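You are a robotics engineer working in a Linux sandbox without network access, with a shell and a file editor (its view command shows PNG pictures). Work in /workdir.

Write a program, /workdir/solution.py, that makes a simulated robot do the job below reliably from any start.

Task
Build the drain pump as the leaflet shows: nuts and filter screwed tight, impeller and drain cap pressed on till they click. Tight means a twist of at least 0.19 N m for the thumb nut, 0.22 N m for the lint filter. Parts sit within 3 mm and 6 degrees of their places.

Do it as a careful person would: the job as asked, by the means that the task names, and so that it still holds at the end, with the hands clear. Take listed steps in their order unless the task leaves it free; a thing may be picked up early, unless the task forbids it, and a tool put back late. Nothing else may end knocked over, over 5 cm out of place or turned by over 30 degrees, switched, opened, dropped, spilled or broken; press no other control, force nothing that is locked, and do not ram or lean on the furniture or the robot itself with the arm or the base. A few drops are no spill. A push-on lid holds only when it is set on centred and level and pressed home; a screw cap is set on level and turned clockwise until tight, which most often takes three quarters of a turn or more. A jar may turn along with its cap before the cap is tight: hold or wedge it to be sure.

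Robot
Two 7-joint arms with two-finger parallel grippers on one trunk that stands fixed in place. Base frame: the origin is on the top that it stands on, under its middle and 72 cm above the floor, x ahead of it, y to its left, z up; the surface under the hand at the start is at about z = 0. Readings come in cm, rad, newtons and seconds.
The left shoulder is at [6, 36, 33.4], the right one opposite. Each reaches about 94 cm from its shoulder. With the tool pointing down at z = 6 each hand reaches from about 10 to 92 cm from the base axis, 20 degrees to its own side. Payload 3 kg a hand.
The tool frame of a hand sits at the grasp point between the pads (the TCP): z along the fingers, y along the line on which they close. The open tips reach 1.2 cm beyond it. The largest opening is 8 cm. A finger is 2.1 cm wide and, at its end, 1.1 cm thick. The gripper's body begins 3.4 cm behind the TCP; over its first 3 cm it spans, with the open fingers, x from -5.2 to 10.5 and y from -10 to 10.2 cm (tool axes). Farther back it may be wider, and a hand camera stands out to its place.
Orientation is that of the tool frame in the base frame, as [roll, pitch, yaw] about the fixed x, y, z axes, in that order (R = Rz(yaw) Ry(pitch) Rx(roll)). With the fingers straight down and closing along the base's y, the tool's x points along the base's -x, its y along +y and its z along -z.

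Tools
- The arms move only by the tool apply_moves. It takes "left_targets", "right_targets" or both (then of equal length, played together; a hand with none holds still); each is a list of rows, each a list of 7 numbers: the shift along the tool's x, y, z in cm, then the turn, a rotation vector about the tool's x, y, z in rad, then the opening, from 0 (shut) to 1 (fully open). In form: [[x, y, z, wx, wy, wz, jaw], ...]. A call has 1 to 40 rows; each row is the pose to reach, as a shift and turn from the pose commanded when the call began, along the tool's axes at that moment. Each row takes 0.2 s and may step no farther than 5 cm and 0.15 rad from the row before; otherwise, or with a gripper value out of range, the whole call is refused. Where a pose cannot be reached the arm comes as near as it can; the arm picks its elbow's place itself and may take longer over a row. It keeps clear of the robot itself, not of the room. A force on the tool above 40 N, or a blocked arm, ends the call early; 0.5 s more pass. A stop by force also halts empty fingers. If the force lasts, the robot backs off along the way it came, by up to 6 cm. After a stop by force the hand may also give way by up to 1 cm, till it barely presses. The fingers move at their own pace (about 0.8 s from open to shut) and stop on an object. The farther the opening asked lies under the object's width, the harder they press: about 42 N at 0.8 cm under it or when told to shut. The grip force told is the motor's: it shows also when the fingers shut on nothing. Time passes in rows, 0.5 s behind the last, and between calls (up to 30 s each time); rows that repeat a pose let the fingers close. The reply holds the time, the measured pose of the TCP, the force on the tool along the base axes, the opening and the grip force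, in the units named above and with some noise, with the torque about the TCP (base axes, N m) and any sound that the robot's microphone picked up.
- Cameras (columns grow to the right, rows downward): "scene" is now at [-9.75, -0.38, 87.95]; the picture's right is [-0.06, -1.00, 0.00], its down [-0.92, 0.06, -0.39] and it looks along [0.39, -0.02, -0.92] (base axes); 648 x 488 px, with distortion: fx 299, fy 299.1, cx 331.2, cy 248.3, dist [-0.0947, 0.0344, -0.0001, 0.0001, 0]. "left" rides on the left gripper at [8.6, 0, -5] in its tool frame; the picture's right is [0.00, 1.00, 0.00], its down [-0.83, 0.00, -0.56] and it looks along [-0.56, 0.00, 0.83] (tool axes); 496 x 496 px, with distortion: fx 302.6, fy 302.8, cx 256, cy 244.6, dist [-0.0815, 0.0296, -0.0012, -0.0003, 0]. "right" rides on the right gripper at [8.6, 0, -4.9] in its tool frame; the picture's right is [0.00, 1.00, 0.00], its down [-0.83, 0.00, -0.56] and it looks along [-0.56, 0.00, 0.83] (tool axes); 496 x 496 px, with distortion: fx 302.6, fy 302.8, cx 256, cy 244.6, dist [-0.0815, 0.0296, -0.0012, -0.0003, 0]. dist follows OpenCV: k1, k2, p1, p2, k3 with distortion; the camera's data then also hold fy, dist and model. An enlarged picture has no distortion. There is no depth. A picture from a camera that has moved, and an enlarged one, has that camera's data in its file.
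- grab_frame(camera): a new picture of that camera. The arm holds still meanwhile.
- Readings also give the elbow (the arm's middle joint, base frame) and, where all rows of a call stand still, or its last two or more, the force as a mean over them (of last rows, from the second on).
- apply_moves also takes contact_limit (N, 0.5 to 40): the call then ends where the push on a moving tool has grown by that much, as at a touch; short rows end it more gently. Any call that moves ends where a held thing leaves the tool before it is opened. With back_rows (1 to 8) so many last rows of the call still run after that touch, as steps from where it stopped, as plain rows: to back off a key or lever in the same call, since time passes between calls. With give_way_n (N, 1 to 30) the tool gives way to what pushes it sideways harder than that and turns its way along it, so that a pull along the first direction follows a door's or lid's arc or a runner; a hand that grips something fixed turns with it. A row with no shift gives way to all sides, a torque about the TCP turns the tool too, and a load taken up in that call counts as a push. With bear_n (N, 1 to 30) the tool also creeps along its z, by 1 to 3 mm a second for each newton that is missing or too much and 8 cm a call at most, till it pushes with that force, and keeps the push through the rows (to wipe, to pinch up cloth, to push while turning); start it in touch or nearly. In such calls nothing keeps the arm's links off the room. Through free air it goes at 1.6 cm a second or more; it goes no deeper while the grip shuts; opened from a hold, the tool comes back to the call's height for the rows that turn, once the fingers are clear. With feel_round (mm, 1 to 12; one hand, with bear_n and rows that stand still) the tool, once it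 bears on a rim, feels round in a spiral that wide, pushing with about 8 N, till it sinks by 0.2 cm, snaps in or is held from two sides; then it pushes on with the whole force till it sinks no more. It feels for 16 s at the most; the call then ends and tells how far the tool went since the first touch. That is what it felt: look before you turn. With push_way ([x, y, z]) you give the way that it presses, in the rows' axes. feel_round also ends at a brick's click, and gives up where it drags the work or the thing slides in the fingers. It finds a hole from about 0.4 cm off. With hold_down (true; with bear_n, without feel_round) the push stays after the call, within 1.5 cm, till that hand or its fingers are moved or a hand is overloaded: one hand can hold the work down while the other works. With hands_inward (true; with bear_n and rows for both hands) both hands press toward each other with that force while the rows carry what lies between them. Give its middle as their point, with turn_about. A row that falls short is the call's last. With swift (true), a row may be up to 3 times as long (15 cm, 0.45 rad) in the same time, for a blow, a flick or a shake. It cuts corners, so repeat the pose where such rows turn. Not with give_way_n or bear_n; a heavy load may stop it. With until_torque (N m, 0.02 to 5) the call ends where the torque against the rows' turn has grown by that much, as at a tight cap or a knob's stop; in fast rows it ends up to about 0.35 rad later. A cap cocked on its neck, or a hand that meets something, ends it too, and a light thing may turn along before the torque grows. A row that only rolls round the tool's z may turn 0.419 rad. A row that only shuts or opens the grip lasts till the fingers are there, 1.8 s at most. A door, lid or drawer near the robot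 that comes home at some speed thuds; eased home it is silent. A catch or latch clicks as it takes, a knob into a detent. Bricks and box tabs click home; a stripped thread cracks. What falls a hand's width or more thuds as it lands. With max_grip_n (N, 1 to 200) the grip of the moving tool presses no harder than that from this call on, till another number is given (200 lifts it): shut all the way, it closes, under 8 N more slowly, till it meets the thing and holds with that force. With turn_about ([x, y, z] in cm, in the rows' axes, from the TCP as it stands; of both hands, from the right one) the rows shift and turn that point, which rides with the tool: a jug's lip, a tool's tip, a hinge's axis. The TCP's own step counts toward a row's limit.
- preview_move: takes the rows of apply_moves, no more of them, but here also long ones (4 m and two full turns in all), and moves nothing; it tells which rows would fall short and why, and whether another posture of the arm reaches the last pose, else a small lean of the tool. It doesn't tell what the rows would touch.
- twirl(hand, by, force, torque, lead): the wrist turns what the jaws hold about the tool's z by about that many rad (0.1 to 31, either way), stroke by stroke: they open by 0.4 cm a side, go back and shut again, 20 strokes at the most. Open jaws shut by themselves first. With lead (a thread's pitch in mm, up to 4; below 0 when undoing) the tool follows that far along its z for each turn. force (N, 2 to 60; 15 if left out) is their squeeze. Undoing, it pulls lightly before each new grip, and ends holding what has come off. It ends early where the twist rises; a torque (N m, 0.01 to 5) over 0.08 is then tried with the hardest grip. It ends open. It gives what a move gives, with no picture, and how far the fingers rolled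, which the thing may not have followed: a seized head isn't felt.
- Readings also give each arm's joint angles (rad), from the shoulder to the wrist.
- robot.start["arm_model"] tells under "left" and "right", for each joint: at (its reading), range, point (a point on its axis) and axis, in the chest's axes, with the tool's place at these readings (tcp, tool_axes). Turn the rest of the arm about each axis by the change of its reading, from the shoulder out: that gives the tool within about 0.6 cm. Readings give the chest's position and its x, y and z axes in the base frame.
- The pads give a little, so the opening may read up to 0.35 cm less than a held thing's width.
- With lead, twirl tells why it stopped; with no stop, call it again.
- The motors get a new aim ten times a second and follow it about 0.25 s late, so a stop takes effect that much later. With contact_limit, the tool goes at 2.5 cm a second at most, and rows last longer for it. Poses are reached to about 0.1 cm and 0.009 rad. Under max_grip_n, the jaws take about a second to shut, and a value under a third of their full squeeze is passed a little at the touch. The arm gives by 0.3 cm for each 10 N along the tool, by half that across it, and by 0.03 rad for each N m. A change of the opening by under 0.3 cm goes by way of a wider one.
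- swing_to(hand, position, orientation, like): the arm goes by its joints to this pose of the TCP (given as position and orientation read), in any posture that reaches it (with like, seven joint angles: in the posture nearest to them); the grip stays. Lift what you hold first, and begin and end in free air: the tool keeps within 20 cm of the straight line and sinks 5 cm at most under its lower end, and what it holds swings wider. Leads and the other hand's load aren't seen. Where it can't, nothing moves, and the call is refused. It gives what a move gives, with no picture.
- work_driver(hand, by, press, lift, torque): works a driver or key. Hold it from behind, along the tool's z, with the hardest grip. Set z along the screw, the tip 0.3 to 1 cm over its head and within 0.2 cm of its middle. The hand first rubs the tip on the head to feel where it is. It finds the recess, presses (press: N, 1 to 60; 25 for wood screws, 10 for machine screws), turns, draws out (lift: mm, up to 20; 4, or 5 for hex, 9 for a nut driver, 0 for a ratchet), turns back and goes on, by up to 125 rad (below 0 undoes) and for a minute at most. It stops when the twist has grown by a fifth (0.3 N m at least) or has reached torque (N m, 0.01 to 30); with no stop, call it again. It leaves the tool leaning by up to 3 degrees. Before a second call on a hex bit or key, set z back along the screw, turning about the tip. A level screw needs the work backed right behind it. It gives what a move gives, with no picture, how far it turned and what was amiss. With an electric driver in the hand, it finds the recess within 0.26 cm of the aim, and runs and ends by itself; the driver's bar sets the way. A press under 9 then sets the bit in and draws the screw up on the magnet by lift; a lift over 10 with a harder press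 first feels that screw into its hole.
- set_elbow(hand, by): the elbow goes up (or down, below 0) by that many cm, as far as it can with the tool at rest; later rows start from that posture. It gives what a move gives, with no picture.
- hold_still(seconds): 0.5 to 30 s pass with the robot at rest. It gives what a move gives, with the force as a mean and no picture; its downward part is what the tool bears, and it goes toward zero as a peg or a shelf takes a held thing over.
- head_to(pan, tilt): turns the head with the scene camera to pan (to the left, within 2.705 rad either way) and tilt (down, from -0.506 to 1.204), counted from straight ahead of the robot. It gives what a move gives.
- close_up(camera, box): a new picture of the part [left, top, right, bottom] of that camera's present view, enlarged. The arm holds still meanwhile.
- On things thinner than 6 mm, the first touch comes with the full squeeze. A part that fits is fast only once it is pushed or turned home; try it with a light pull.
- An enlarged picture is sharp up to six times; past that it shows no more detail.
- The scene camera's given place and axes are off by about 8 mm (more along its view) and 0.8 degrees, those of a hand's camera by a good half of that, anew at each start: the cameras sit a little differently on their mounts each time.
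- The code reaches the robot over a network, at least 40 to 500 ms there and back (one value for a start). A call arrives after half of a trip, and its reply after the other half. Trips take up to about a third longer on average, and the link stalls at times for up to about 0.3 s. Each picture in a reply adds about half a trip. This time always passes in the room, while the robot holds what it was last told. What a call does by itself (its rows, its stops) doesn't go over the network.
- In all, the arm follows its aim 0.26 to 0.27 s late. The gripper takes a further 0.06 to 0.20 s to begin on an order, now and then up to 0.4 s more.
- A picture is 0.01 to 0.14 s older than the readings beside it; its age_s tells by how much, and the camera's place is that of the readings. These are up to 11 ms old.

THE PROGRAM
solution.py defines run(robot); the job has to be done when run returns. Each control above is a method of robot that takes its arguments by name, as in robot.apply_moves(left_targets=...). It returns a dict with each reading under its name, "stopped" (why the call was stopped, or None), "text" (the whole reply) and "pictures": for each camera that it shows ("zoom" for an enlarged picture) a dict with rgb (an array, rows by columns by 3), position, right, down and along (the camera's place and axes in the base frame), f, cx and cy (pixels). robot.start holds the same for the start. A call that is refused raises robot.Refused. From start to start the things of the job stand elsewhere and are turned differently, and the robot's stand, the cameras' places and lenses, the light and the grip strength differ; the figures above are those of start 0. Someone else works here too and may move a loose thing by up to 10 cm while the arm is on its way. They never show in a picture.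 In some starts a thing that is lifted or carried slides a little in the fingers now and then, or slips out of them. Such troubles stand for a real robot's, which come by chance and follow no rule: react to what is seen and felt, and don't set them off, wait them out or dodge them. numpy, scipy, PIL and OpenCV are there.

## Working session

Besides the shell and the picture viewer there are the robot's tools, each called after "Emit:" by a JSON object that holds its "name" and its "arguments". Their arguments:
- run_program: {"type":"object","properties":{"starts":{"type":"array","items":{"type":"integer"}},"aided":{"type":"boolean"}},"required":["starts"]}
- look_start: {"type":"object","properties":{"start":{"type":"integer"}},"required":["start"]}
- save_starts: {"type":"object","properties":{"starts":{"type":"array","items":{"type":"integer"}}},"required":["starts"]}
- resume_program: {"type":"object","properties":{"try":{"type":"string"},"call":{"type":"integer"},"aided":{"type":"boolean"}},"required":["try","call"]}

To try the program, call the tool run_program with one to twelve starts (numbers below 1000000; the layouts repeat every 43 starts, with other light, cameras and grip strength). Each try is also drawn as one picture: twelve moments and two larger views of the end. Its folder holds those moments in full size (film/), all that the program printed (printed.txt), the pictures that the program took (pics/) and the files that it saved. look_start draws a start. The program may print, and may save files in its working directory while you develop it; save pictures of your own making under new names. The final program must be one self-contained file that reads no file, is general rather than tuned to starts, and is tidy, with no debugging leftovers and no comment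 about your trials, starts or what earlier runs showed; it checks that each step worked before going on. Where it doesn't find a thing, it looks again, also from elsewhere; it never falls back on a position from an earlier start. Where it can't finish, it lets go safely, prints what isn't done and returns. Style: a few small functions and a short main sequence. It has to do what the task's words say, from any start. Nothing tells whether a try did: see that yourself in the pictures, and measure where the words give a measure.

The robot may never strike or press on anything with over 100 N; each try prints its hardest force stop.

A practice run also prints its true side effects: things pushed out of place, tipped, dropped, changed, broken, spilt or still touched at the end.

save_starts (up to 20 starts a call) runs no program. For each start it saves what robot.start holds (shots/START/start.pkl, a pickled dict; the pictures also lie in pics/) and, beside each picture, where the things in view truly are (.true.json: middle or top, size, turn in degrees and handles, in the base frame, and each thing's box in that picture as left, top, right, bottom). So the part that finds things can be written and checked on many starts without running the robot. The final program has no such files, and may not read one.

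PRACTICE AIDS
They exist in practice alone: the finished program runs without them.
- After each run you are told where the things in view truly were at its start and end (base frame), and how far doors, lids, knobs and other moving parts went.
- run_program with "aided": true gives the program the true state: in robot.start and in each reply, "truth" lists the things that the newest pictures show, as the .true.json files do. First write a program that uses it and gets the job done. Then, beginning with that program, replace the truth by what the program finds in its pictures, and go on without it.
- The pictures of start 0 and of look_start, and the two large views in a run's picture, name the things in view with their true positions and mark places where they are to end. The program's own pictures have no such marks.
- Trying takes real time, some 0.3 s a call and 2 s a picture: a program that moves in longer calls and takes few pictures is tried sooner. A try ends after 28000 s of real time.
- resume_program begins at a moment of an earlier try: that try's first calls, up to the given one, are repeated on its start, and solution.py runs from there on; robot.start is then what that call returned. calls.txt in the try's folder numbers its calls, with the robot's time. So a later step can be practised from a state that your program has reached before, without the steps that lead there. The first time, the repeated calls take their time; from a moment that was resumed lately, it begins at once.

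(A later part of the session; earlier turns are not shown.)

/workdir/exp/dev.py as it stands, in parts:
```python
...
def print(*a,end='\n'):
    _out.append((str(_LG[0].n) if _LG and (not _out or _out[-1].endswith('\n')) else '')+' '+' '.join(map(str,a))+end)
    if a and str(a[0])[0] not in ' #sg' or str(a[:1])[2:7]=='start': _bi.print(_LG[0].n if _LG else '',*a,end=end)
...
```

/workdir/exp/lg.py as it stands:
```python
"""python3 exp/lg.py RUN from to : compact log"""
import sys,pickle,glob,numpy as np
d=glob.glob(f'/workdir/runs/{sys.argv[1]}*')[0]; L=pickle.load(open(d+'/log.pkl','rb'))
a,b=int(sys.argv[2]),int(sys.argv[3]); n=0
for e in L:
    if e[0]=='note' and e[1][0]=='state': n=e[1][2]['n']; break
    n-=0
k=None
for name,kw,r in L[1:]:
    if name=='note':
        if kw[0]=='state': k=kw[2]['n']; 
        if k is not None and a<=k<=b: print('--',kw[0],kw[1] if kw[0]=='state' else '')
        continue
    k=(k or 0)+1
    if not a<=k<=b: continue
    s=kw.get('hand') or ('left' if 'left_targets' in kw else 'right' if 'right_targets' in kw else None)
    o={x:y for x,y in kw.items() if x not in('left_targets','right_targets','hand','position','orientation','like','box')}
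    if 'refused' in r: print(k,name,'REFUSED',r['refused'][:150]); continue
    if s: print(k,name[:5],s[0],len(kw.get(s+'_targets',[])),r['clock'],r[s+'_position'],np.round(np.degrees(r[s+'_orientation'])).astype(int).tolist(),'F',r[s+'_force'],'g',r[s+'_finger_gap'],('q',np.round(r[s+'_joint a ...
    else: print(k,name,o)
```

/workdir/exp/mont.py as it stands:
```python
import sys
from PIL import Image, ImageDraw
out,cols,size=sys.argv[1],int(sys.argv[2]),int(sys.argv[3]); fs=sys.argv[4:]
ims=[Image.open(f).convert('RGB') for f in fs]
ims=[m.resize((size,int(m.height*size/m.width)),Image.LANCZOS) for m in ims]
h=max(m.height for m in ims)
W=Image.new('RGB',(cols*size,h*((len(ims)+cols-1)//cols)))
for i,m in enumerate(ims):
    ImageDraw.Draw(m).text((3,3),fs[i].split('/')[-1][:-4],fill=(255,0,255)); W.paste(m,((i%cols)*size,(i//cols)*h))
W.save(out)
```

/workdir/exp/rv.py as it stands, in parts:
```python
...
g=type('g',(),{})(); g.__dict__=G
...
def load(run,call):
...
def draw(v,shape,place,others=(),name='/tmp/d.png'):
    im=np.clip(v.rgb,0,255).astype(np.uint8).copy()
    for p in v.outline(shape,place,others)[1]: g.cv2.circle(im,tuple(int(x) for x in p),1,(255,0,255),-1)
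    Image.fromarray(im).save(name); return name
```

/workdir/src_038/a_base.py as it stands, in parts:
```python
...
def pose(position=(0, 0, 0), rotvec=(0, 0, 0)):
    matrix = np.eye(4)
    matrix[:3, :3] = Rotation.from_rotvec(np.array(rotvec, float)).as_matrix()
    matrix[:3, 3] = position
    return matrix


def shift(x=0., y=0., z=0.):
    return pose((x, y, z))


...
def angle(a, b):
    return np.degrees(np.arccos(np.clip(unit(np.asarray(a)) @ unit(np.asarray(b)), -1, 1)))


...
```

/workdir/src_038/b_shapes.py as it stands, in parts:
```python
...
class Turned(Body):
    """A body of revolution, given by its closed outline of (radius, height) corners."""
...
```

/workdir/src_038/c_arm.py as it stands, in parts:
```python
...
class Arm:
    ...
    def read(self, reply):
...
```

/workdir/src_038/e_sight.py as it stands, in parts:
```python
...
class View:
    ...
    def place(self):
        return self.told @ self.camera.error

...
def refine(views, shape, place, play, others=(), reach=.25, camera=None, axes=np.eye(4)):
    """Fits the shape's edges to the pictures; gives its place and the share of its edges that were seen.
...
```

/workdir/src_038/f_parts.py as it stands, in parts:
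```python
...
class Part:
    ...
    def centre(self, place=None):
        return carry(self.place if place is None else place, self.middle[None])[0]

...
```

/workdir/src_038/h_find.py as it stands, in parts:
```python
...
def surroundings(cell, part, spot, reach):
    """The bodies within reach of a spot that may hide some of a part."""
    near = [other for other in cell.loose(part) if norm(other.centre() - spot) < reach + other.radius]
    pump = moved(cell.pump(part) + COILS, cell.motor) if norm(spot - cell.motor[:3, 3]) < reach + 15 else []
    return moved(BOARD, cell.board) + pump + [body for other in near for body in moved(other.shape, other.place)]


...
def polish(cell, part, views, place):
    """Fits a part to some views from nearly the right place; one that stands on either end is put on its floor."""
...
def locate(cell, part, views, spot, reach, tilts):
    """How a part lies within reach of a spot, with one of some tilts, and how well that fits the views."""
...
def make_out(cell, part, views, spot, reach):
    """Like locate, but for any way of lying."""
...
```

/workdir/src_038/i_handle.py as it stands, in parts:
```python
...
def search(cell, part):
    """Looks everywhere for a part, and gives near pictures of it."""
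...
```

Emit:
{"name": "run_program", "arguments": {"starts": [131,134,135,137,140,144,225,188]}}

```text
start 131: the program ran to its end; ended at 1604 s after 650 calls; force stops 0; side effects: none; picture: runs/038_start131/film.png
truly, at the start (base frame, cm): magnet rotor middle [20.4, 14.3, 4.5], turned 113.0 degrees; brass bearing middle [43.2, 22.3, 1.8], turned -47.0 degrees; shaft seal middle [36.8, 21.8, 1.5], turned 82.0 degrees; red housing seal middle [33.5, 28.5, 2.0], turned -90.0 degrees; pump housing middle [24.6, -12.4, 5.1], turned -108.0 degrees; green filter seal middle [40.9, 32.0, 2.0], turned -90.0 degrees; thumb nut middle [25.8, 24.4, 2.2], turned 92.0 degrees; thumb nut middle [36.6, -19.0, 2.2], turned -179.0 degrees; impeller middle [41.2, 40.7, 1.0], turned 64.0 degrees; lint filter middle [25.6, -27.9, 3.6], turned -162.0 degrees; drain cap middle [41.8, 8.8, 2.0], turned -41.0 degrees; pump leaflet middle [60.3, 1.1, 13.3], turned -92.0 degrees; pump motor middle [31.7, 7.0, 8.7], turned -90.0 degrees; blue work board middle [32.5, 7.0, 1.0], turned -90.0 degrees
truly, at the end (base frame, cm): brass bearing middle [30.5, 7.0, 7.4], turned 0.0 degrees; shaft seal middle [30.5, 7.1, 8.7], turned 41.0 degrees; red housing seal middle [30.6, 7.0, 7.4], turned -42.0 degrees; pump housing middle [30.7, 7.0, 11.6], turned -90.0 degrees; green filter seal middle [30.5, 7.0, 15.3], turned -23.0 degrees; thumb nut middle [30.5, 2.4, 16.3], turned 96.0 degrees; thumb nut middle [30.5, 11.6, 16.3], turned 135.0 degrees; impeller middle [30.5, 7.0, 10.1], turned -25.0 degrees; lint filter middle [30.4, 7.0, 15.5], turned -155.0 degrees; drain cap middle [27.1, 3.7, 11.9], turned 138.0 degrees
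truly, parts that move: door lever turns from 0 (shut) to 40 (open) degrees: -0 at the start, -0 to -0 on the way, -0 at the end; brown mailer right inner wall turns from 90 (shut) to 0 (open) degrees: 0 at the start, 0 to 0 on the way, 0 at the end
163 Trying again: the impeller is not where it was just seen
645 The pump is built.
650 calls 650 clock 1604.1 real 2001 cpu 307

start 134: the program ran to its end; ended at 2115 s after 727 calls; force stops 0; side effects: none; picture: runs/038_start134/film.png
truly, at the start (base frame, cm): magnet rotor middle [22.8, 30.3, 4.5], turned 61.0 degrees; brass bearing middle [28.7, 31.4, 1.8], turned 169.0 degrees; shaft seal middle [22.7, -3.3, 1.5], turned 80.0 degrees; red housing seal middle [33.5, 23.5, 2.0], turned -90.0 degrees; pump housing middle [38.2, -14.0, 5.1], turned -90.0 degrees; green filter seal middle [40.9, 27.0, 2.0], turned -90.0 degrees; thumb nut middle [44.3, 11.3, 2.2], turned -108.0 degrees; thumb nut middle [17.6, -16.7, 1.2], turned 16.0 degrees; impeller middle [21.8, 25.4, 2.0], turned 88.0 degrees; lint filter middle [43.1, -26.3, 4.6], turned -112.0 degrees; drain cap middle [23.2, -27.0, 2.0], turned -153.0 degrees; pump leaflet middle [61.3, -1.9, 13.3], turned -90.0 degrees; pump motor middle [31.7, 2.0, 8.7], turned -90.0 degrees; blue work board middle [32.5, 2.0, 1.0], turned -90.0 degrees
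truly, at the end (base frame, cm): red housing seal middle [30.3, 2.1, 7.4], turned -31.0 degrees; pump housing middle [30.5, 2.0, 11.7], turned -92.0 degrees; green filter seal middle [30.2, 2.1, 15.3], turned -133.0 degrees; thumb nut middle [30.2, -2.5, 16.3], turned 40.0 degrees; thumb nut middle [30.4, 6.7, 16.3], turned -82.0 degrees; lint filter middle [30.2, 2.0, 15.5], turned -127.0 degrees; drain cap middle [26.8, -1.2, 11.9], turned 49.0 degrees
truly, parts that move: door lever turns from 0 (shut) to 40 (open) degrees: -0 at the start, -0 to -0 on the way, -0 at the end
167 Trying again: the impeller is not where it was just seen
281 Trying again: the housing slipped out of the fingers
295 Trying again: the motor is not to be seen
316 Trying again: the housing is not on the pump
514 Trying again: the green seal slipped out of the fingers
722 The pump is built.
727 calls 727 clock 2115.3 real 2594 cpu 436

start 135: the program ran to its end; ended at 1413 s after 551 calls; force stops 0; side effects: none; picture: runs/038_start135/film.png
truly, at the start (base frame, cm): magnet rotor middle [48.5, 27.3, 3.5], turned -105.0 degrees; brass bearing middle [14.7, 5.6, 0.8], turned 163.0 degrees; shaft seal middle [23.2, 8.5, 1.5], turned -112.0 degrees; red housing seal middle [33.5, 18.5, 2.0], turned -90.0 degrees; pump housing middle [38.2, -19.0, 5.1], turned -90.0 degrees; green filter seal middle [40.9, 22.0, 2.0], turned -90.0 degrees; thumb nut middle [34.3, 10.3, 2.2], turned -19.0 degrees; thumb nut middle [43.6, -3.2, 2.2], turned 53.0 degrees; impeller middle [30.5, 27.2, 2.0], turned 85.0 degrees; lint filter middle [24.1, -36.0, 3.6], turned -127.0 degrees; drain cap middle [40.7, -32.4, 2.0], turned 75.0 degrees; pump leaflet middle [59.3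, 0.6, 13.3], turned -89.0 degrees; pump motor middle [31.7, -3.0, 8.7], turned -90.0 degrees; blue work board middle [32.5, -3.0, 1.0], turned -90.0 degrees
truly, at the end (base frame, cm): magnet rotor middle [30.4, -3.0, 6.7], turned -175.0 degrees; red housing seal middle [30.3, -3.1, 7.4], turned -138.0 degrees; pump housing middle [30.6, -3.1, 11.6], turned -91.0 degrees; green filter seal middle [30.3, -3.0, 15.3], turned -24.0 degrees; thumb nut middle [30.4, 1.5, 16.3], turned -94.0 degrees; thumb nut middle [30.3, -7.7, 16.3], turned 63.0 degrees; lint filter middle [30.3, -3.1, 15.5], turned -152.0 degrees; drain cap middle [27.0, -6.3, 11.9], turned 105.0 degrees
truly, parts that move: door lever turns from 0 (shut) to 40 (open) degrees: -0 at the start, -0 to -0 on the way, -0 at the end
321 Trying again: the right nut is not where it was just seen
546 The pump is built.
551 calls 551 clock 1412.6 real 2067 cpu 436

start 137: the program ran to its end; ended at 1243 s after 561 calls; force stops 0; side effects: none; picture: runs/038_start137/film.png
truly, at the start (base frame, cm): magnet rotor middle [44.8, 10.7, 4.5], turned -105.0 degrees; brass bearing middle [20.5, 3.1, 1.8], turned -63.0 degrees; shaft seal middle [49.8, 22.4, 0.5], turned 23.0 degrees; red housing seal middle [33.5, 18.5, 2.0], turned -90.0 degrees; pump housing middle [32.3, -21.9, 5.1], turned -88.0 degrees; green filter seal middle [40.9, 22.0, 2.0], turned -90.0 degrees; thumb nut middle [21.6, -13.3, 2.2], turned -179.0 degrees; thumb nut middle [43.1, -5.3, 2.2], turned -141.0 degrees; impeller middle [15.9, 15.2, 1.0], turned 175.0 degrees; lint filter middle [49.0, -36.5, 2.8], turned 21.0 degrees; drain cap middle [43.4, -20.3, 2.0], turned 5.0 degrees; pump leaflet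 middle [60.3, -4.8, 13.3], turned -90.0 degrees; pump motor middle [31.7, -3.0, 8.7], turned -90.0 degrees
truly, at the end (base frame, cm): magnet rotor middle [30.3, -3.0, 6.7], turned -120.0 degrees; shaft seal middle [30.4, -3.0, 8.7], turned 143.0 degrees; red housing seal middle [30.4, -3.0, 7.4], turned -137.0 degrees; pump housing middle [30.5, -3.0, 11.6], turned -90.0 degrees; green filter seal middle [30.2, -2.9, 15.3], turned -178.0 degrees; thumb nut middle [30.3, 1.6, 16.3], turned 154.0 degrees; thumb nut middle [30.4, -7.6, 16.3], turned -161.0 degrees; lint filter middle [30.3, -3.0, 15.5], turned -59.0 degrees; drain cap middle [27.0, -6.3, 11.9], turned -16.0 degrees
truly, parts that move: door lever turns from 0 (shut) to 40 (open) degrees: -0 at the start, -0 to -0 on the way, -0 at the end
556 The pump is built.
561 calls 561 clock 1242.9 real 1761 cpu 258

start 140: the program ran to its end; ended at 1386 s after 546 calls; force stops 0; side effects: none; picture: runs/038_start140/film.png
truly, at the start (base frame, cm): magnet rotor middle [43.9, 15.1, 4.5], turned -26.0 degrees; brass bearing middle [25.7, 30.5, 1.8], turned -154.0 degrees; shaft seal middle [39.2, 17.6, 1.5], turned 52.0 degrees; red housing seal middle [33.5, 23.5, 2.0], turned -90.0 degrees; pump housing middle [36.3, -18.6, 5.1], turned 152.0 degrees; green filter seal middle [40.9, 27.0, 2.0], turned -90.0 degrees; thumb nut middle [44.6, -3.9, 2.2], turned -64.0 degrees; thumb nut middle [20.5, -24.4, 2.2], turned 98.0 degrees; impeller middle [15.0, 17.2, 1.0], turned 124.0 degrees; lint filter middle [27.6, -32.8, 3.6], turned -5.0 degrees; drain cap middle [17.0, -2.7, 1.0], turned 62.0 degrees; pump leaflet middle [60.7, -0.9, 13.3], turned -86.0 degrees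; pump motor middle [31.7, 2.0, 8.7], turned -90.0 degrees; blue work board middle [32.5, 2.0, 1.0], turned -90.0 degrees
truly, at the end (base frame, cm): red housing seal middle [30.4, 2.1, 7.4], turned -151.0 degrees; pump housing middle [30.6, 2.0, 11.7], turned -91.0 degrees; green filter seal middle [30.4, 2.1, 15.3], turned -13.0 degrees; thumb nut middle [30.4, -2.5, 16.3], turned 39.0 degrees; thumb nut middle [30.5, 6.7, 16.3], turned 28.0 degrees; lint filter middle [30.4, 2.0, 15.5], turned -5.0 degrees; drain cap middle [27.0, -1.2, 11.9], turned 80.0 degrees
truly, parts that move: door lever turns from 0 (shut) to 40 (open) degrees: -0 at the start, -0 to -0 on the way, -0 at the end
541 The pump is built.
546 calls 546 clock 1386.3 real 1647 cpu 204

start 144: the program ran to its end; ended at 1630 s after 557 calls; force stops 0; side effects: none; picture: runs/038_start144/film.png
truly, at the start (base frame, cm): magnet rotor middle [43.8, 17.7, 4.5], turned -155.0 degrees; brass bearing middle [43.2, -1.8, 1.8], turned -40.0 degrees; shaft seal middle [26.4, 31.7, 1.5], turned -160.0 degrees; red housing seal middle [33.5, 23.5, 2.0], turned -90.0 degrees; pump housing middle [33.8, -16.3, 5.1], turned -174.0 degrees; green filter seal middle [40.9, 27.0, 2.0], turned -90.0 degrees; thumb nut middle [43.6, -19.2, 2.2], turned 91.0 degrees; thumb nut middle [26.5, -30.2, 1.2], turned 0.0 degrees; impeller middle [43.0, 9.4, 2.0], turned -8.0 degrees; lint filter middle [15.2, -8.5, 3.6], turned 126.0 degrees; drain cap middle [43.5, -9.3, 2.0], turned -139.0 degrees; pump leaflet middle [57.8, 1.0, 13.3], turned -94.0 degrees; pump motor middle [31.7, 2.0, 8.7], turned -90.0 degrees; blue work board middle [32.5, 2.0, 1.0], turned -90.0 degrees
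truly, at the end (base frame, cm): red housing seal middle [30.3, 2.0, 7.4], turned -138.0 degrees; pump housing middle [30.5, 2.0, 11.6], turned -89.0 degrees; green filter seal middle [30.3, 2.0, 15.3], turned -147.0 degrees; thumb nut middle [30.4, -2.6, 16.3], turned 98.0 degrees; thumb nut middle [30.2, 6.6, 16.3], turned -72.0 degrees; lint filter middle [30.3, 2.0, 15.5], turned 133.0 degrees; drain cap middle [27.0, -1.3, 11.9], turned 50.0 degrees
truly, parts that move: door lever turns from 0 (shut) to 40 (open) degrees: -0 at the start, -0 to -0 on the way, -0 at the end
260 Trying again: the housing is not where it was just seen
552 The pump is built.
557 calls 557 clock 1630.1 real 2099 cpu 382

start 225: the program ran to its end; ended at 3162 s after 1130 calls; force stops 0; side effects: none; picture: runs/038_start225/film.png
truly, at the start (base frame, cm): magnet rotor middle [43.2, 16.5, 3.5], turned -95.0 degrees; brass bearing middle [44.2, -2.9, 1.8], turned -81.0 degrees; shaft seal middle [34.9, -3.6, 1.5], turned -171.0 degrees; red housing seal middle [33.5, 3.5, 2.0], turned -90.0 degrees; pump housing middle [38.0, -36.8, 5.1], turned 86.0 degrees; green filter seal middle [40.9, 7.0, 2.0], turned -90.0 degrees; thumb nut middle [19.1, -28.8, 1.2], turned 130.0 degrees; impeller middle [17.8, -2.6, 1.0], turned -180.0 degrees; drain cap middle [40.3, -50.4, 1.0], turned 51.0 degrees; pump leaflet middle [59.3, -24.5, 13.3], turned -88.0 degrees; pump motor middle [31.7, -18.0, 8.7], turned -90.0 degrees; blue work board middle [32.5, -18.0, 1.0], turned -90.0 degrees
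truly, at the end (base frame, cm): pump housing middle [30.4, -18.0, 11.6], turned -91.0 degrees; thumb nut middle [30.1, -22.6, 16.3], turned -29.0 degrees; thumb nut middle [30.3, -13.4, 16.3], turned 179.0 degrees; lint filter middle [30.1, -18.0, 15.5], turned 77.0 degrees; drain cap middle [39.9, -38.1, 2.0], turned 52.0 degrees
truly, parts that move: door lever turns from 0 (shut) to 40 (open) degrees: -0 at the start, -0 to -0 on the way, -0 at the end; door turns from 0 (shut) to 100 (open) degrees: 0 at the start, 0 to 0 on the way, 0 at the end
101 Trying again: the bearing is not where it was just seen
378 Trying again: the fingers have met something at the left nut
849 Trying again: the drain cap is not where it was just seen
876 Trying again: the drain cap is not where it was just seen
896 Trying again: the drain cap is not where it was just seen
924 Trying again: the drain cap is not where it was just seen
944 Trying again: the drain cap is not where it was just seen
972 Trying again: the drain cap is not where it was just seen
993 Trying again: the drain cap is not where it was just seen
1021 Trying again: the drain cap is not where it was just seen
1042 Trying again: the drain cap is not where it was just seen
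1070 Trying again: the drain cap is not where it was just seen
1094 Trying again: the drain cap is not where it was just seen
1122 Trying again: the drain cap is not where it was just seen
1122 FAILED the drain cap cannot be fitted
1122 The pump is built.
1130 calls 1130 clock 3162.2 real 3846 cpu 1132

start 188: the program ran to its end; ended at 2044 s after 705 calls; force stops 0; side effects: none; picture: runs/038_start188/film.png
truly, at the start (base frame, cm): magnet rotor middle [23.0, 18.9, 4.5], turned 114.0 degrees; brass bearing middle [15.3, 25.5, 0.8], turned 109.0 degrees; shaft seal middle [30.0, -1.3, 1.5], turned 174.0 degrees; red housing seal middle [33.5, 33.5, 2.0], turned -90.0 degrees; pump housing middle [38.2, -4.0, 5.1], turned -90.0 degrees; green filter seal middle [40.9, 37.0, 2.0], turned -90.0 degrees; thumb nut middle [44.3, 9.6, 2.2], turned -22.0 degrees; thumb nut middle [16.4, 6.4, 1.2], turned 13.0 degrees; impeller middle [21.3, 12.6, 2.0], turned -37.0 degrees; lint filter middle [28.3, -9.8, 4.6], turned 10.0 degrees; drain cap middle [41.1, -14.1, 2.0], turned -75.0 degrees; pump leaflet middle [60.3, 20.1, 13.3], turned -92.0 degrees
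truly, at the end (base frame, cm): pump housing middle [30.6, 11.9, 11.6], turned -92.0 degrees; green filter seal middle [30.3, 12.0, 15.3], turned 136.0 degrees; thumb nut middle [30.3, 7.3, 16.3], turned -13.0 degrees; thumb nut middle [30.4, 16.5, 16.3], turned -85.0 degrees; lint filter middle [30.3, 11.9, 15.5], turned 14.0 degrees; drain cap middle [26.9, 8.7, 11.9], turned 97.0 degrees
truly, parts that move: brown mailer right inner wall turns from 90 (shut) to 0 (open) degrees: 0 at the start, 0 to 0 on the way, 0 at the end
171 Trying again: stopped in row 1 (right hand): the force on the tool changed by as much as was asked; the commanded pose now lies on the row's line, as far along as the tool got
613 Trying again: the drain cap slipped out of the fingers
699 The pump is built.
705 calls 705 clock 2044.0 real 2545 cpu 407
```

```bash
cd /workdir; awk '$1>=790' runs/038_start225/out.txt | cut -c1-150 | head -70
```

```text
790    roll 18.93 q7 -0.43 [0.4, -0.3, 0.6] [-0.03, 0.0, -0.11] None the torque grew by the amount asked
791    nudge 18.93 q7 -0.45 [-0.1, 0.3, 1.2] [0.0, 0.0, 0.22] None 
792    nudge 18.93 q7 -0.47 [-0.1, 0.5, 0.4] [0.02, 0.01, 0.34] None 
796    motor 0.60 [-0.01  0.03 -0.  ] -2.18  sits 0.68 [-0.02 -0.02 10.87] t0.5
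796    RESULT filter True 0.04
796 # 796 drain cap t 2391.2
806    far 0.70 [ 40.27 -50.42   1.  ] 0
810    near 0.48 [ 40.27 -50.39   1.  ] 0 right cross 90
814    gap 1.68 1.8 False
819    set up [ 39.91 -38.07   1.98] 0 -0.12
833    far 0.68 [ 40.07 -38.23   2.28] 12
837    far 0.70 [ 40.07 -38.23   2.26] 12
849    near 0.26 [ 40.06 -38.22   2.15] 13 right cross 159
849 Trying again: the drain cap is not where it was just seen
855    refind 0.64 [ 30.09 -17.95   1.02] -1.62
859    far 0.74 [ 39.91 -38.08   2.33] 5
863    near 0.60 [ 39.87 -38.06   2.  ] 0 right cross 150
876    near 0.29 [ 39.87 -38.05   2.  ] 0 left final -136
876 Trying again: the drain cap is not where it was just seen
881    refind 0.62 [ 30.12 -18.05   1.02] -1.95
884    far 0.69 [ 40.08 -38.24   2.29] 12
896    near 0.35 [ 40.07 -38.22   2.11] 14 right cross 160
896 Trying again: the drain cap is not where it was just seen
902    refind 0.63 [ 30.09 -17.94   1.02] -1.58
906    far 0.75 [ 39.9  -38.08   2.32] 5
910    near 0.58 [ 39.87 -38.05   2.  ] 0 right cross 165
924    near 0.31 [ 39.87 -38.05   2.  ] 0 left final -136
924 Trying again: the drain cap is not where it was just seen
929    refind 0.62 [ 30.12 -18.07   1.02] -2.05
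932    far 0.69 [ 40.07 -38.26   2.27] 12
944    near 0.26 [ 40.06 -38.25   2.13] 14 right cross 160
944 Trying again: the drain cap is not where it was just seen
950    refind 0.62 [ 30.07 -17.91   1.02] -1.60
954    far 0.75 [ 39.92 -38.07   2.33] 5
958    near 0.62 [ 39.87 -38.05   2.  ] 0 right cross 150
972    near 0.29 [ 39.87 -38.05   2.  ] 0 left final -139
972 Trying again: the drain cap is not where it was just seen
978    refind 0.63 [ 30.13 -18.05   1.02] -1.97
981    far 0.69 [ 40.05 -38.23   2.26] 13
993    near 0.30 [ 40.04 -38.22   2.18] 14 right cross 160
993 Trying again: the drain cap is not where it was just seen
999    refind 0.62 [ 30.09 -17.9    1.02] -1.67
1003    far 0.75 [ 39.91 -38.07   2.32] 5
1007    near 0.60 [ 39.86 -38.05   2.  ] 0 right cross 150
1021    near 0.29 [ 39.86 -38.05   2.  ] 0 left final -139
1021 Trying again: the drain cap is not where it was just seen
1027    refind 0.61 [ 30.12 -18.06   1.02] -1.89
1030    far 0.70 [ 40.05 -38.24   2.28] 12
1042    near 0.29 [ 40.04 -38.22   2.15] 14 right cross 160
1042 Trying again: the drain cap is not where it was just seen
1048    refind 0.63 [ 30.08 -17.95   1.02] -1.66
1052    far 0.74 [ 39.92 -38.08   2.33] 5
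1056    near 0.61 [ 39.87 -38.06   2.  ] 0 right cross 150
1070    near 0.29 [ 39.87 -38.06   2.  ] 0 left final -139
1070 Trying again: the drain cap is not where it was just seen
1076    refind 0.62 [ 30.16 -18.05   1.02] -2.01
1079    far 0.67 [ 40.05 -38.24   2.28] 12
1082    far 0.66 [ 40.07 -38.23   2.22] 13
1094    near 0.29 [ 40.06 -38.22   2.1 ] 13 right cross 159
1094 Trying again: the drain cap is not where it was just seen
1100    refind 0.63 [ 30.1  -17.95   1.02] -1.56
1104    far 0.76 [ 39.92 -38.1    2.33] 5
1108    near 0.58 [ 39.88 -38.06   2.  ] 0 right cross 150
1122    near 0.30 [ 39.88 -38.05   2.  ] 0 left final -139
1122 Trying again: the drain cap is not where it was just seen
1122 FAILED the drain cap cannot be fitted
1122 The pump is built.
1130 calls 1130 clock 3162.2 real 3846 cpu 1132
```

```bash
cd /workdir; cat exp/pic.py; python3 exp/pic.py 038_start225 /tmp/m.png 4 380 806 810 833 837 849 859 863 876
```

```text
"""python3 exp/pic.py RUN out cols size call... : montage of the pictures taken at or just before the calls"""
import sys,pickle,glob,subprocess
d=glob.glob(f'/workdir/runs/{sys.argv[1]}*')[0]; L=[e for e in pickle.load(open(d+'/log.pkl','rb'))[1:] if e[0]!='note']
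files=sorted(glob.glob(d+'/pics/*.png'),key=lambda f:int(f.split('/')[-1].split('_')[0])); files=[f for f in files if not f.split('/')[-1].startswith('000')]
calls=[i+1 for i,e in enumerate(L) if e[2].get('pictures')]
assert len(files)==len(calls),(len(files),len(calls))
sel=[files[max(k for k,c in enumerate(calls) if c<=int(a))] for a in sys.argv[5:]]; print([f.split('/')[-1] for f in sel])
subprocess.run(['python3','/workdir/exp/mont.py',*sys.argv[2:5],*sel])
['870_zoom.png', '874_zoom.png', '898_zoom.png', '902_zoom.png', '914_zoom.png', '924_zoom.png', '928_zoom.png', '941_zoom.png']
```

View /tmp/m.png

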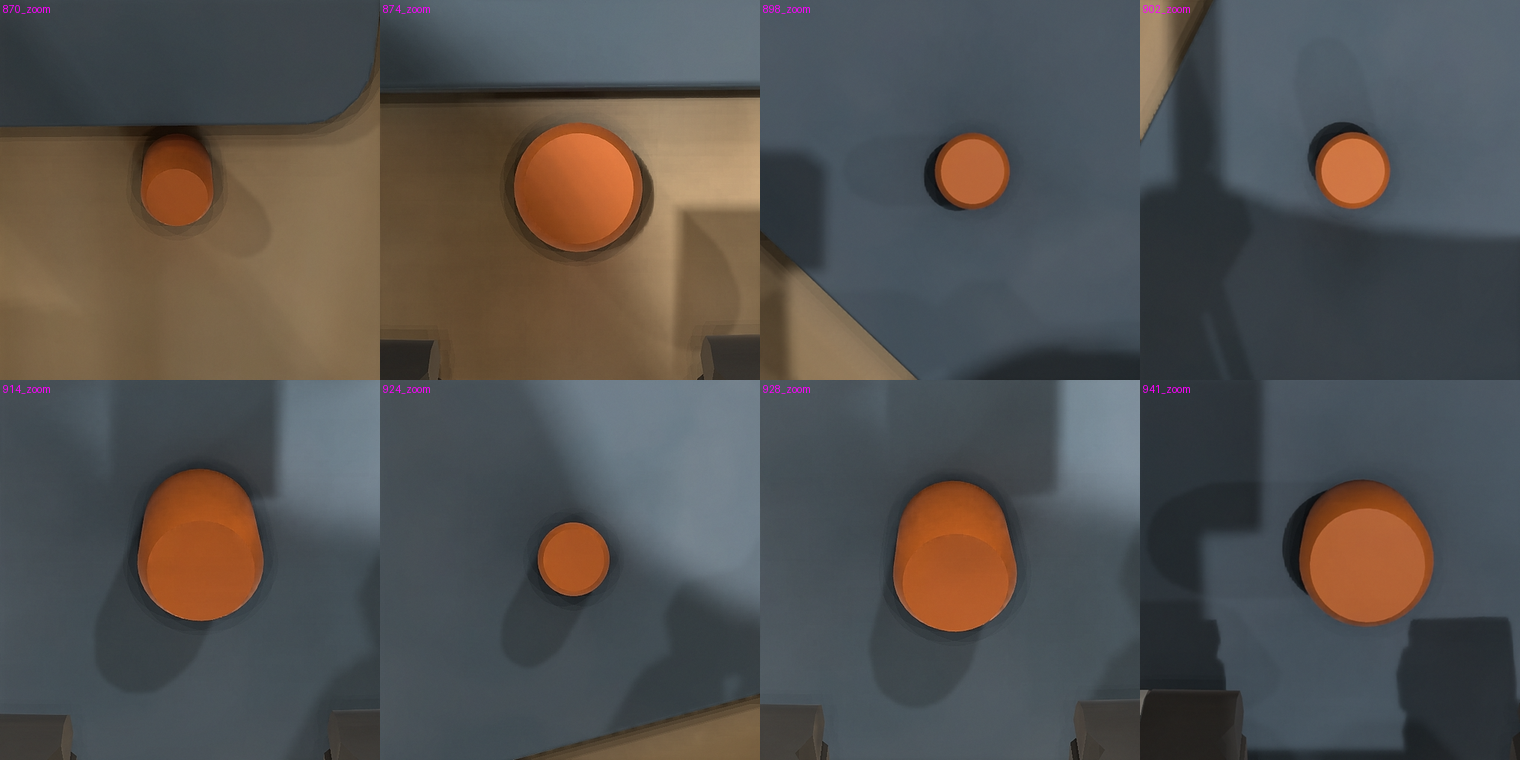

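```bash
cd /workdir; cat > /tmp/t.py <<'EOF'
exec(open('/workdir/exp/rv.py').read())
cell,view=load('038_start225',800); part=cell.parts[-1]; part.lost=False
true=g.shift(39.9,-38.1,1)
def show(n,P,s): print(n,'%.2f'%s,part.centre(P),'t%.1f'%g.angle(P[:3,2],g.UP))
for c in 833,837,849,859,863,876,896,910,924:
    v=view(c); part.place=true; oth=g.surroundings(cell,part,part.centre(),6)
    print(c,v.camera.name,'eye',v.place[:3,3])
    show('  level ',*g.refine([v],part.shape,true,[.5,.5,.01,0,0,0],oth,.3))
    show('  polish',*g.polish(cell,part,[v],true))
    show('  make  ',*g.make_out(cell,part,[v],part.centre(),1.5))
EOF
OMP_NUM_THREADS=1 python3 /tmp/t.py; python3 exp/lg.py 038_start225 820 850 | cut -c1-140
```

```text
833 left eye [ 39.91 -38.94  23.19]
  level  0.55 [ 39.94 -38.19   2.  ] t0.0
  polish 0.55 [ 39.94 -38.19   2.  ] t0.0
  make   0.68 [ 40.07 -38.23   2.27] t12.5
837 left eye [ 40.77 -38.44  23.19]
  level  0.58 [ 39.94 -38.18   2.  ] t0.0
  polish 0.58 [ 39.94 -38.18   2.  ] t0.0
  make   0.68 [ 40.07 -38.22   2.28] t12.4
849 right eye [ 35.52 -36.53  13.7 ]
  level  0.63 [ 39.9  -38.06   2.  ] t0.0
  polish 0.63 [ 39.9  -38.06   2.  ] t0.0
  make   0.65 [ 39.9  -38.06   2.  ] t0.0
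859 right eye [ 38.9  -37.99  23.82]
  level  0.66 [ 39.86 -38.06   2.  ] t0.0
  polish 0.66 [ 39.86 -38.06   2.  ] t0.0
  make   0.74 [ 39.91 -38.08   2.33] t5.4
863 right eye [ 35.58 -35.85  13.66]
  level  0.62 [ 39.89 -38.06   2.  ] t0.0
  polish 0.62 [ 39.89 -38.05   2.  ] t0.0
  make   0.62 [ 39.89 -38.05   2.  ] t0.0
876 left eye [ 38.56 -40.15  13.69]
  level  0.64 [ 39.93 -38.2    2.  ] t0.0
  polish 0.64 [ 39.93 -38.2    2.  ] t0.0
  make   0.64 [ 39.93 -38.2    2.  ] t0.0
896 right eye [ 35.45 -36.71  13.73]
  level  0.65 [ 39.87 -38.07   2.  ] t0.0
  polish 0.65 [ 39.87 -38.07   2.  ] t0.0
  make   0.66 [ 39.87 -38.07   2.  ] t0.0
910 right eye [ 35.2  -36.87  13.77]
  level  0.60 [ 39.91 -38.06   2.  ] t0.0
  polish 0.60 [ 39.91 -38.06   2.  ] t0.0
  make   0.60 [ 39.91 -38.06   2.  ] t0.0
924 left eye [ 38.64 -40.2   13.61]
  level  0.63 [ 39.93 -38.2    2.  ] t0.0
  polish 0.64 [ 39.93 -38.21   2.  ] t0.0
  make   0.64 [ 39.93 -38.21   2.  ] t0.0
820 apply r 1 2453.3 [39.91, -38.62, 2.6] [-180, -38, 90] F [-1.0, -0.2, 0.0] g 2.68   
821 apply r 3 2454.7 [39.95, -38.71, 6.71] [-180, -38, 90] F [0.5, -0.5, 0.5] g 2.68   
822 apply r 1 2456.8 [39.95, -38.57, 9.02] [-180, -38, 90] F [-0.5, -0.1, 0.8] g 2.68   
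823 swing r 0 2460.0 [18.65, -72.85, 13.38] [171, -18, 70] F [0.3, -0.2, 0.1] g 2.68   
824 swing r 0 2462.9 [-26.15, -67.85, 20.32] [180, 1, 45] F [-0.3, 0.4, -1.6] g 2.68   
825 apply r 2 2464.8 [-26.19, -67.96, 20.28] [180, 1, 45] F [0.3, 0.0, -0.2] g 2.68   
826 swing l 0 2467.8 [6.29, 80.69, 24.96] [-179, 0, -66] F [-0.8, 0.1, 0.3] g 3.02   
827 swing l 0 2470.7 [36.88, 66.44, 29.43] [-179, 0, -87] F [0.0, -0.5, -0.4] g 3.02   
828 swing l 0 2472.9 [47.47, 35.53, 33.86] [-180, 0, -109] F [-0.1, -0.4, 0.5] g 3.02   
829 swing l 0 2475.9 [33.18, 8.02, 38.06] [-180, 0, -130] F [0.3, -0.2, 0.3] g 3.02   
830 swing l 0 2478.1 [42.29, -16.15, 34.53] [-179, -9, -134] F [-0.5, -1.0, -1.0] g 3.02   
831 swing l 0 2480.3 [43.56, -34.46, 16.1] [-180, -20, -135] F [0.4, -1.5, 1.5] g 3.02   
832 apply l 2 2481.5 [43.58, -34.38, 16.07] [180, -20, -135] F [0.2, -0.8, -1.1] g 3.02   
833 close_up {'camera': 'left'}
834 apply l 1 2487.7 [43.54, -34.34, 17.99] [180, -20, -135] F [0.8, -0.1, -1.1] g 3.02   
835 swing l 0 2495.0 [37.36, -33.62, 18.09] [-180, -20, -60] F [-0.7, -0.2, -0.2] g 3.02   
836 apply l 2 2496.2 [37.38, -33.66, 16.06] [-180, -20, -60] F [-0.8, -0.6, -0.1] g 3.02   
837 close_up {'camera': 'left'}
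838 swing l 0 2501.3 [40.27, -13.9, 32.21] [-180, -10, -47] F [0.1, -0.1, 0.0] g 3.02   
839 swing l 0 2503.3 [33.24, 7.98, 38.13] [180, 0, -36] F [1.0, 0.5, 0.4] g 3.02   
840 swing l 0 2505.6 [47.48, 35.63, 33.85] [180, 0, 52] F [0.3, 0.4, -0.7] g 3.02   
841 swing l 0 2508.6 [36.8, 66.49, 29.52] [180, 0, 140] F [-0.3, 0.1, 0.0] g 3.02   
842 swing l 0 2510.9 [6.01, 80.64, 24.94] [180, 0, -132] F [0.1, -0.3, 0.7] g 3.02   
843 swing l 0 2513.1 [-26.14, 67.83, 20.35] [-180, 1, -45] F [-0.1, -0.3, 0.1] g 3.02   
844 apply l 2 2514.3 [-26.12, 68.02, 20.33] [180, 1, -45] F [0.4, -0.2, -0.2] g 3.02   
845 swing r 0 2516.9 [4.72, -78.47, 16.14] [179, -6, 83] F [-0.5, 0.4, -0.7] g 2.68   
846 swing r 0 2519.5 [32.08, -65.21, 12.29] [179, -13, 121] F [0.1, 0.1, 0.1] g 2.68   
847 swing r 0 2521.8 [41.45, -38.71, 9.0] [180, -20, 159] F [-1.0, -0.5, 0.6] g 2.68   
848 apply r 2 2523.0 [41.51, -38.72, 6.18] [180, -20, 159] F [-0.2, -0.2, 0.6] g 3.0   
849 close_up {'camera': 'right'}
850 apply r 1 2524.9 [41.51, -38.72, 6.18] [180, -20, 159] F [-0.2, -0.2, -0.5] g 3.78   
```

```bash
cd /workdir; for d in runs/038_start*; do awk -v r=$(basename $d) '$2=="#"{p=$4" "$5} $2=="near"&&$3<.55{print r,p,$0}' $d/out.txt; done | cut -c1-130; cat runs/038_start*/out.txt | awk '$2=="near"{printf "%.1f\n",$3-.0499}' | sort | uniq -c
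```

```text
038_start131 impeller t 163    near 0.02 [41.17 40.6   0.95] 0 left final 109
038_start134 impeller t 167    near 0.02 [21.78 25.4   1.95] 0 right final -47
038_start135 right nut 321    near 0.01 [ 25.79 -36.92   1.26] 90 right cross 135
038_start135 drain cap 519    near 0.48 [ 40.77 -32.48   2.  ] 0 left final 0
038_start144 housing t 260    near 0.09 [ 33.85 -16.16   5.06] 0 right final -174
038_start144 drain cap 498    near 0.54 [43.51 -9.2   2.  ] 0 left cross 180
038_start188 drain cap 606    near 0.50 [ 41.07 -14.13   2.  ] 0 right final -95
038_start188 drain cap 659    near 0.48 [40.66 -8.18  2.  ] 0 right final -60
038_start225 bearing t 101    near 0.16 [44.19 -3.    1.8 ] 0 left final 20
038_start225 drain cap 810    near 0.48 [ 40.27 -50.39   1.  ] 0 right cross 90
038_start225 drain cap 849    near 0.26 [ 40.06 -38.22   2.15] 13 right cross 159
038_start225 drain cap 876    near 0.29 [ 39.87 -38.05   2.  ] 0 left final -136
038_start225 drain cap 896    near 0.35 [ 40.07 -38.22   2.11] 14 right cross 160
038_start225 drain cap 924    near 0.31 [ 39.87 -38.05   2.  ] 0 left final -136
038_start225 drain cap 944    near 0.26 [ 40.06 -38.25   2.13] 14 right cross 160
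038_start225 drain cap 972    near 0.29 [ 39.87 -38.05   2.  ] 0 left final -139
038_start225 drain cap 993    near 0.30 [ 40.04 -38.22   2.18] 14 right cross 160
038_start225 drain cap 1021    near 0.29 [ 39.86 -38.05   2.  ] 0 left final -139
038_start225 drain cap 1042    near 0.29 [ 40.04 -38.22   2.15] 14 right cross 160
038_start225 drain cap 1070    near 0.29 [ 39.87 -38.06   2.  ] 0 left final -139
038_start225 drain cap 1094    near 0.29 [ 40.06 -38.22   2.1 ] 13 right cross 159
038_start225 drain cap 1122    near 0.30 [ 39.88 -38.05   2.  ] 0 left final -139
      3 -0.0
      1 0.0
      1 0.1
      8 0.2
      4 0.3
      3 0.4
     10 0.5
     32 0.6
     32 0.7
     33 0.8
      8 0.9
```

```bash
cd /workdir; cat > /tmp/t.py <<'EOF'
exec(open('/workdir/exp/rv.py').read())
cases=[('038_start225',810,(40.27,-50.39,0)),('038_start225',863,(39.89,-38.06,1)),('038_start225',876,(39.93,-38.2,1)),('038_start135',519,(40.77,-32.48,1)),('038_start188',606,(41.07,-14.13,1)),('038_start188',659,(40.66,-8.18,1)),('038_start144',498,(43.51,-9.2,1))]
V=[];ims=[]
for run,c,p in cases:
    cell,view=load(run,c); part=cell.parts[-1]; v=view(c); P,s=g.refine([v],part.shape,g.pose(p),[.5,.5,.01,0,0,0],(),.3); V.append((v,P)); print(run,c,'%.2f'%s)
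    ims.append(draw(v,part.shape,P,name=f'/tmp/d{len(ims)}.png'))
import subprocess; subprocess.run(['python3','exp/mont.py','/tmp/m.png','4','496',*ims])
for R,h,r,H in [(.89,1.7,.72,2),(.89,1.7,.75,2),(.9,1.7,.75,2),(.9,1.85,.75,2),(.9,1.8,.75,2),(.9,1.85,.73,2),(.89,1.85,.74,2),(.9,1.75,.75,2),(.88,1.85,.74,2),(.9,1.6,.75,2),(.9,1.9,.77,2)]:
  for sm in (2,6),(6,):
    S=[g.Turned([(.53,0),(R,0),(R,h),(r,H),(0,H),(0,1.5),(.5,1.5)],smooth=sm)]
    sc=[g.refine([v],S,P,[.5,.5,.01,0,0,0],(),.3)[1] for v,P in V]; print(R,h,r,H,sm,np.array(sc),'%.3f'%np.mean(sc))
EOF
OMP_NUM_THREADS=1 python3 /tmp/t.py
```

```text
038_start225 810 0.56
038_start225 863 0.62
038_start225 876 0.64
038_start135 519 0.53
038_start188 606 0.59
038_start188 659 0.56
038_start144 498 0.60
0.89 1.7 0.72 2 (2, 6) [0.56 0.62 0.64 0.53 0.59 0.56 0.6 ] 0.586
0.89 1.7 0.72 2 (6,) [0.56 0.55 0.59 0.51 0.53 0.5  0.52] 0.537
0.89 1.7 0.75 2 (2, 6) [0.79 0.85 0.75 0.75 0.79 0.73 0.83] 0.783
0.89 1.7 0.75 2 (6,) [0.79 0.75 0.67 0.68 0.7  0.65 0.72] 0.711
0.9 1.7 0.75 2 (2, 6) [0.84 0.89 0.89 0.84 0.86 0.8  0.86] 0.856
0.9 1.7 0.75 2 (6,) [0.84 0.8  0.81 0.77 0.77 0.72 0.75] 0.781
0.9 1.85 0.75 2 (2, 6) [0.84 0.77 0.86 0.82 0.79 0.72 0.78] 0.797
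0.9 1.85 0.75 2 (6,) [0.84 0.69 0.79 0.75 0.72 0.66 0.69] 0.734
0.9 1.8 0.75 2 (2, 6) [0.84 0.82 0.88 0.85 0.85 0.78 0.82] 0.836
0.9 1.8 0.75 2 (6,) [0.84 0.73 0.81 0.78 0.76 0.7  0.72] 0.763
0.9 1.85 0.73 2 (2, 6) [0.71 0.66 0.76 0.72 0.72 0.69 0.68] 0.705
0.9 1.85 0.73 2 (6,) [0.71 0.59 0.7  0.67 0.65 0.63 0.61] 0.650
0.89 1.85 0.74 2 (2, 6) [0.79 0.72 0.78 0.77 0.78 0.73 0.74] 0.761
0.89 1.85 0.74 2 (6,) [0.79 0.64 0.72 0.71 0.7  0.66 0.65] 0.694
0.9 1.75 0.75 2 (2, 6) [0.84 0.88 0.9  0.85 0.86 0.79 0.85] 0.853
0.9 1.75 0.75 2 (6,) [0.84 0.78 0.81 0.78 0.77 0.71 0.75] 0.778
0.88 1.85 0.74 2 (2, 6) [0.74 0.72 0.68 0.69 0.71 0.67 0.7 ] 0.702
0.88 1.85 0.74 2 (6,) [0.74 0.63 0.62 0.62 0.63 0.6  0.61] 0.636
0.9 1.6 0.75 2 (2, 6) [0.81 0.87 0.8  0.75 0.78 0.71 0.84] 0.793
0.9 1.6 0.75 2 (6,) [0.81 0.77 0.73 0.69 0.7  0.64 0.74] 0.726
0.9 1.9 0.77 2 (2, 6) [0.76 0.74 0.82 0.73 0.71 0.67 0.68] 0.731
0.9 1.9 0.77 2 (6,) [0.76 0.66 0.75 0.67 0.65 0.61 0.6 ] 0.673
```

View /tmp/m.png

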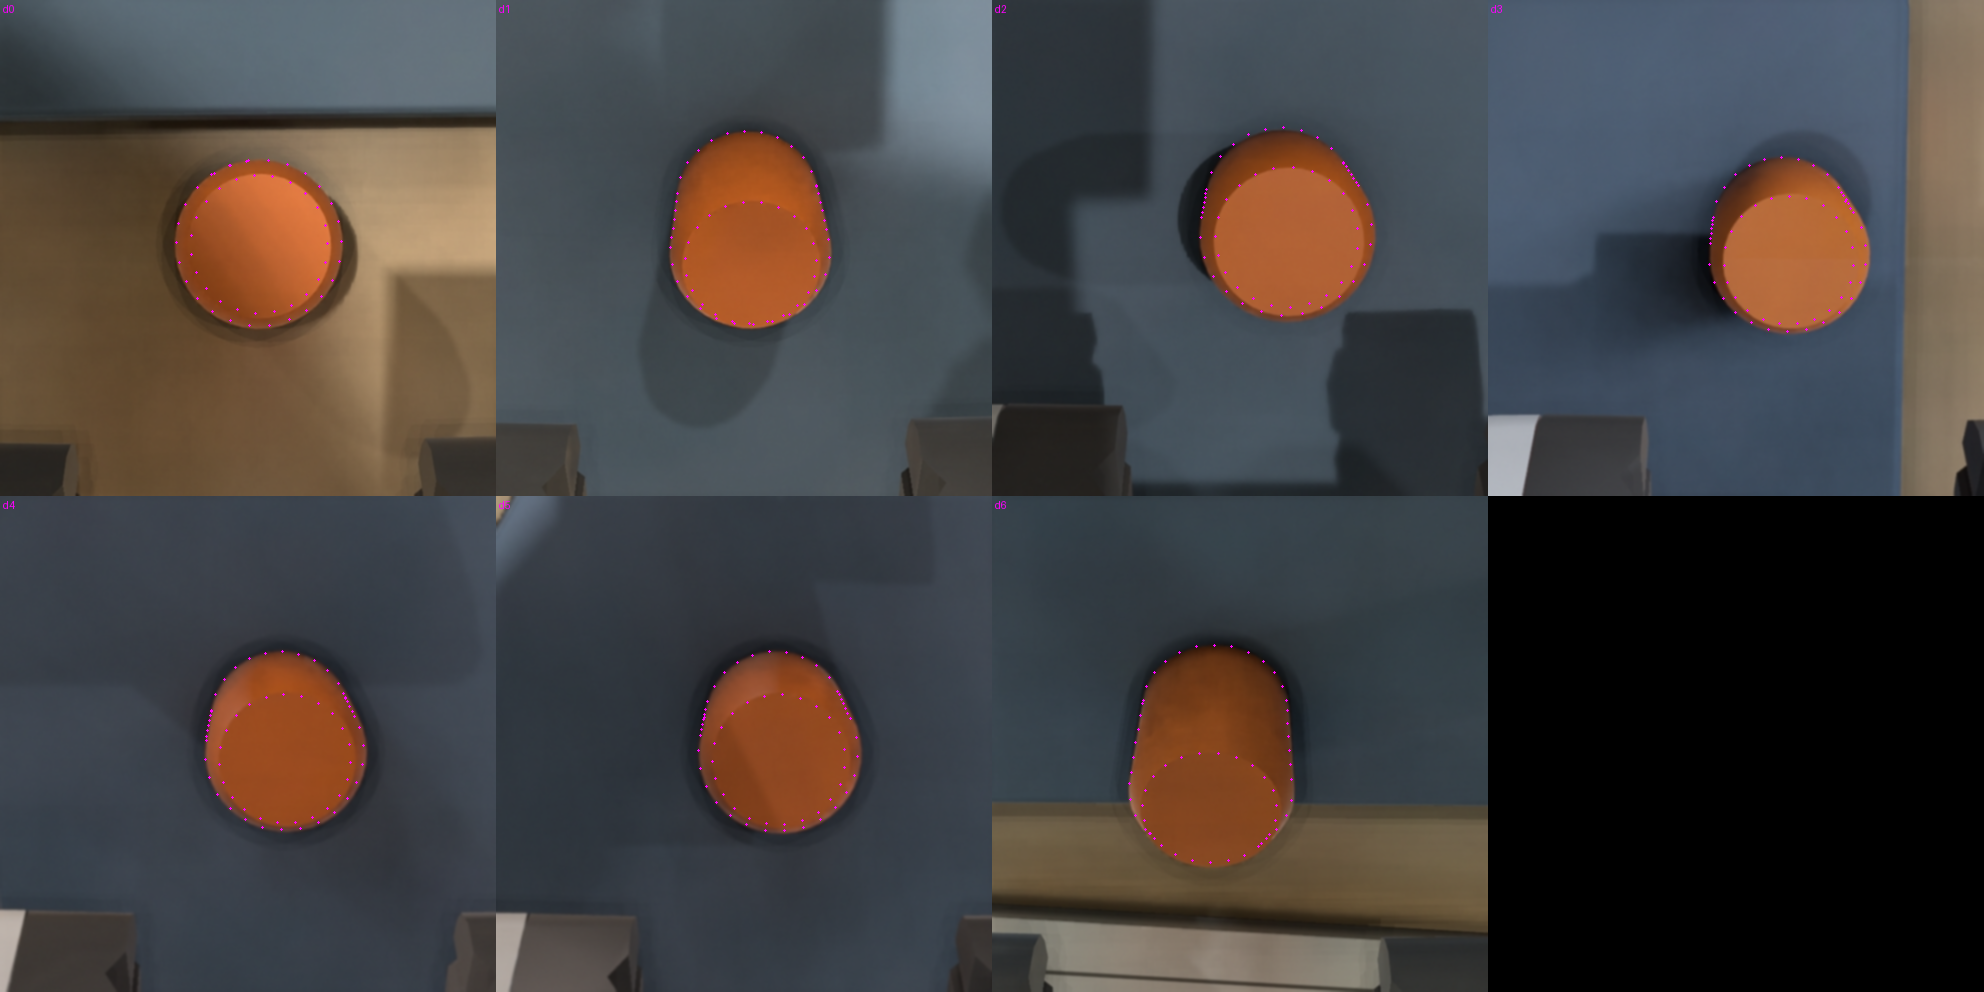

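```bash
cd /workdir; cat > exp/nearset.py <<'EOF'
exec(open('/workdir/exp/rv.py').read())
import re
out=[]
for d in sorted(glob.glob('/workdir/runs/03[678]_start*'))[int(sys.argv[1])::2]:
    run=d.split('/')[-1]
    if run=='037_start182': continue
    name=None; last=None
    for l in open(d+'/out.txt'):
        w=l.split()
        if len(w)>3 and w[1]=='#': name=re.sub(r' (held|in)$','',l.split(' ',3)[3].split(' t ')[0].strip())
        if len(w)>3 and w[1]=='near' and float(w[2])>.45:
            c=np.array(re.search(r'\[(.*)\]',l).group(1).split(),float); tilt=int(l.split(']')[1].split()[0])
            if tilt: continue
            cell,view=load(run,int(w[0])); part=[p for p in cell.parts if p.name==name][0]; v=view(int(w[0]))
            P,s=g.locate(cell,part,[v],c,.4,(0,))
            if s>.45: out.append((part.name.replace('left ','').replace('right ',''),run,int(w[0]),P,s))
pickle.dump(out,open(f'/tmp/near{sys.argv[1]}.pkl','wb'))
EOF
(OMP_NUM_THREADS=1 python3 exp/nearset.py 0 & OMP_NUM_THREADS=1 python3 exp/nearset.py 1; wait); python3 - <<'EOF'
import pickle,numpy as np,collections
D=pickle.load(open('/tmp/near0.pkl','rb'))+pickle.load(open('/tmp/near1.pkl','rb'))
S=collections.defaultdict(list)
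for n,r,c,P,s in D: S[n].append(s)
for n,s in S.items(): print(n,len(s),np.round(np.percentile(s,[0,10,50,90]),2))
EOF
```

```text
rotor 24 [0.63 0.65 0.72 0.79]
bearing 30 [0.75 0.83 0.89 0.92]
shaft seal 28 [0.75 0.8  0.87 0.9 ]
impeller 28 [0.7  0.77 0.81 0.85]
red seal 25 [0.57 0.79 0.88 0.93]
nut 55 [0.64 0.67 0.76 0.8 ]
green seal 29 [0.49 0.72 0.89 0.93]
filter 29 [0.55 0.61 0.68 0.78]
housing 20 [0.54 0.57 0.64 0.7 ]
drain cap 35 [0.53 0.56 0.63 0.7 ]
```

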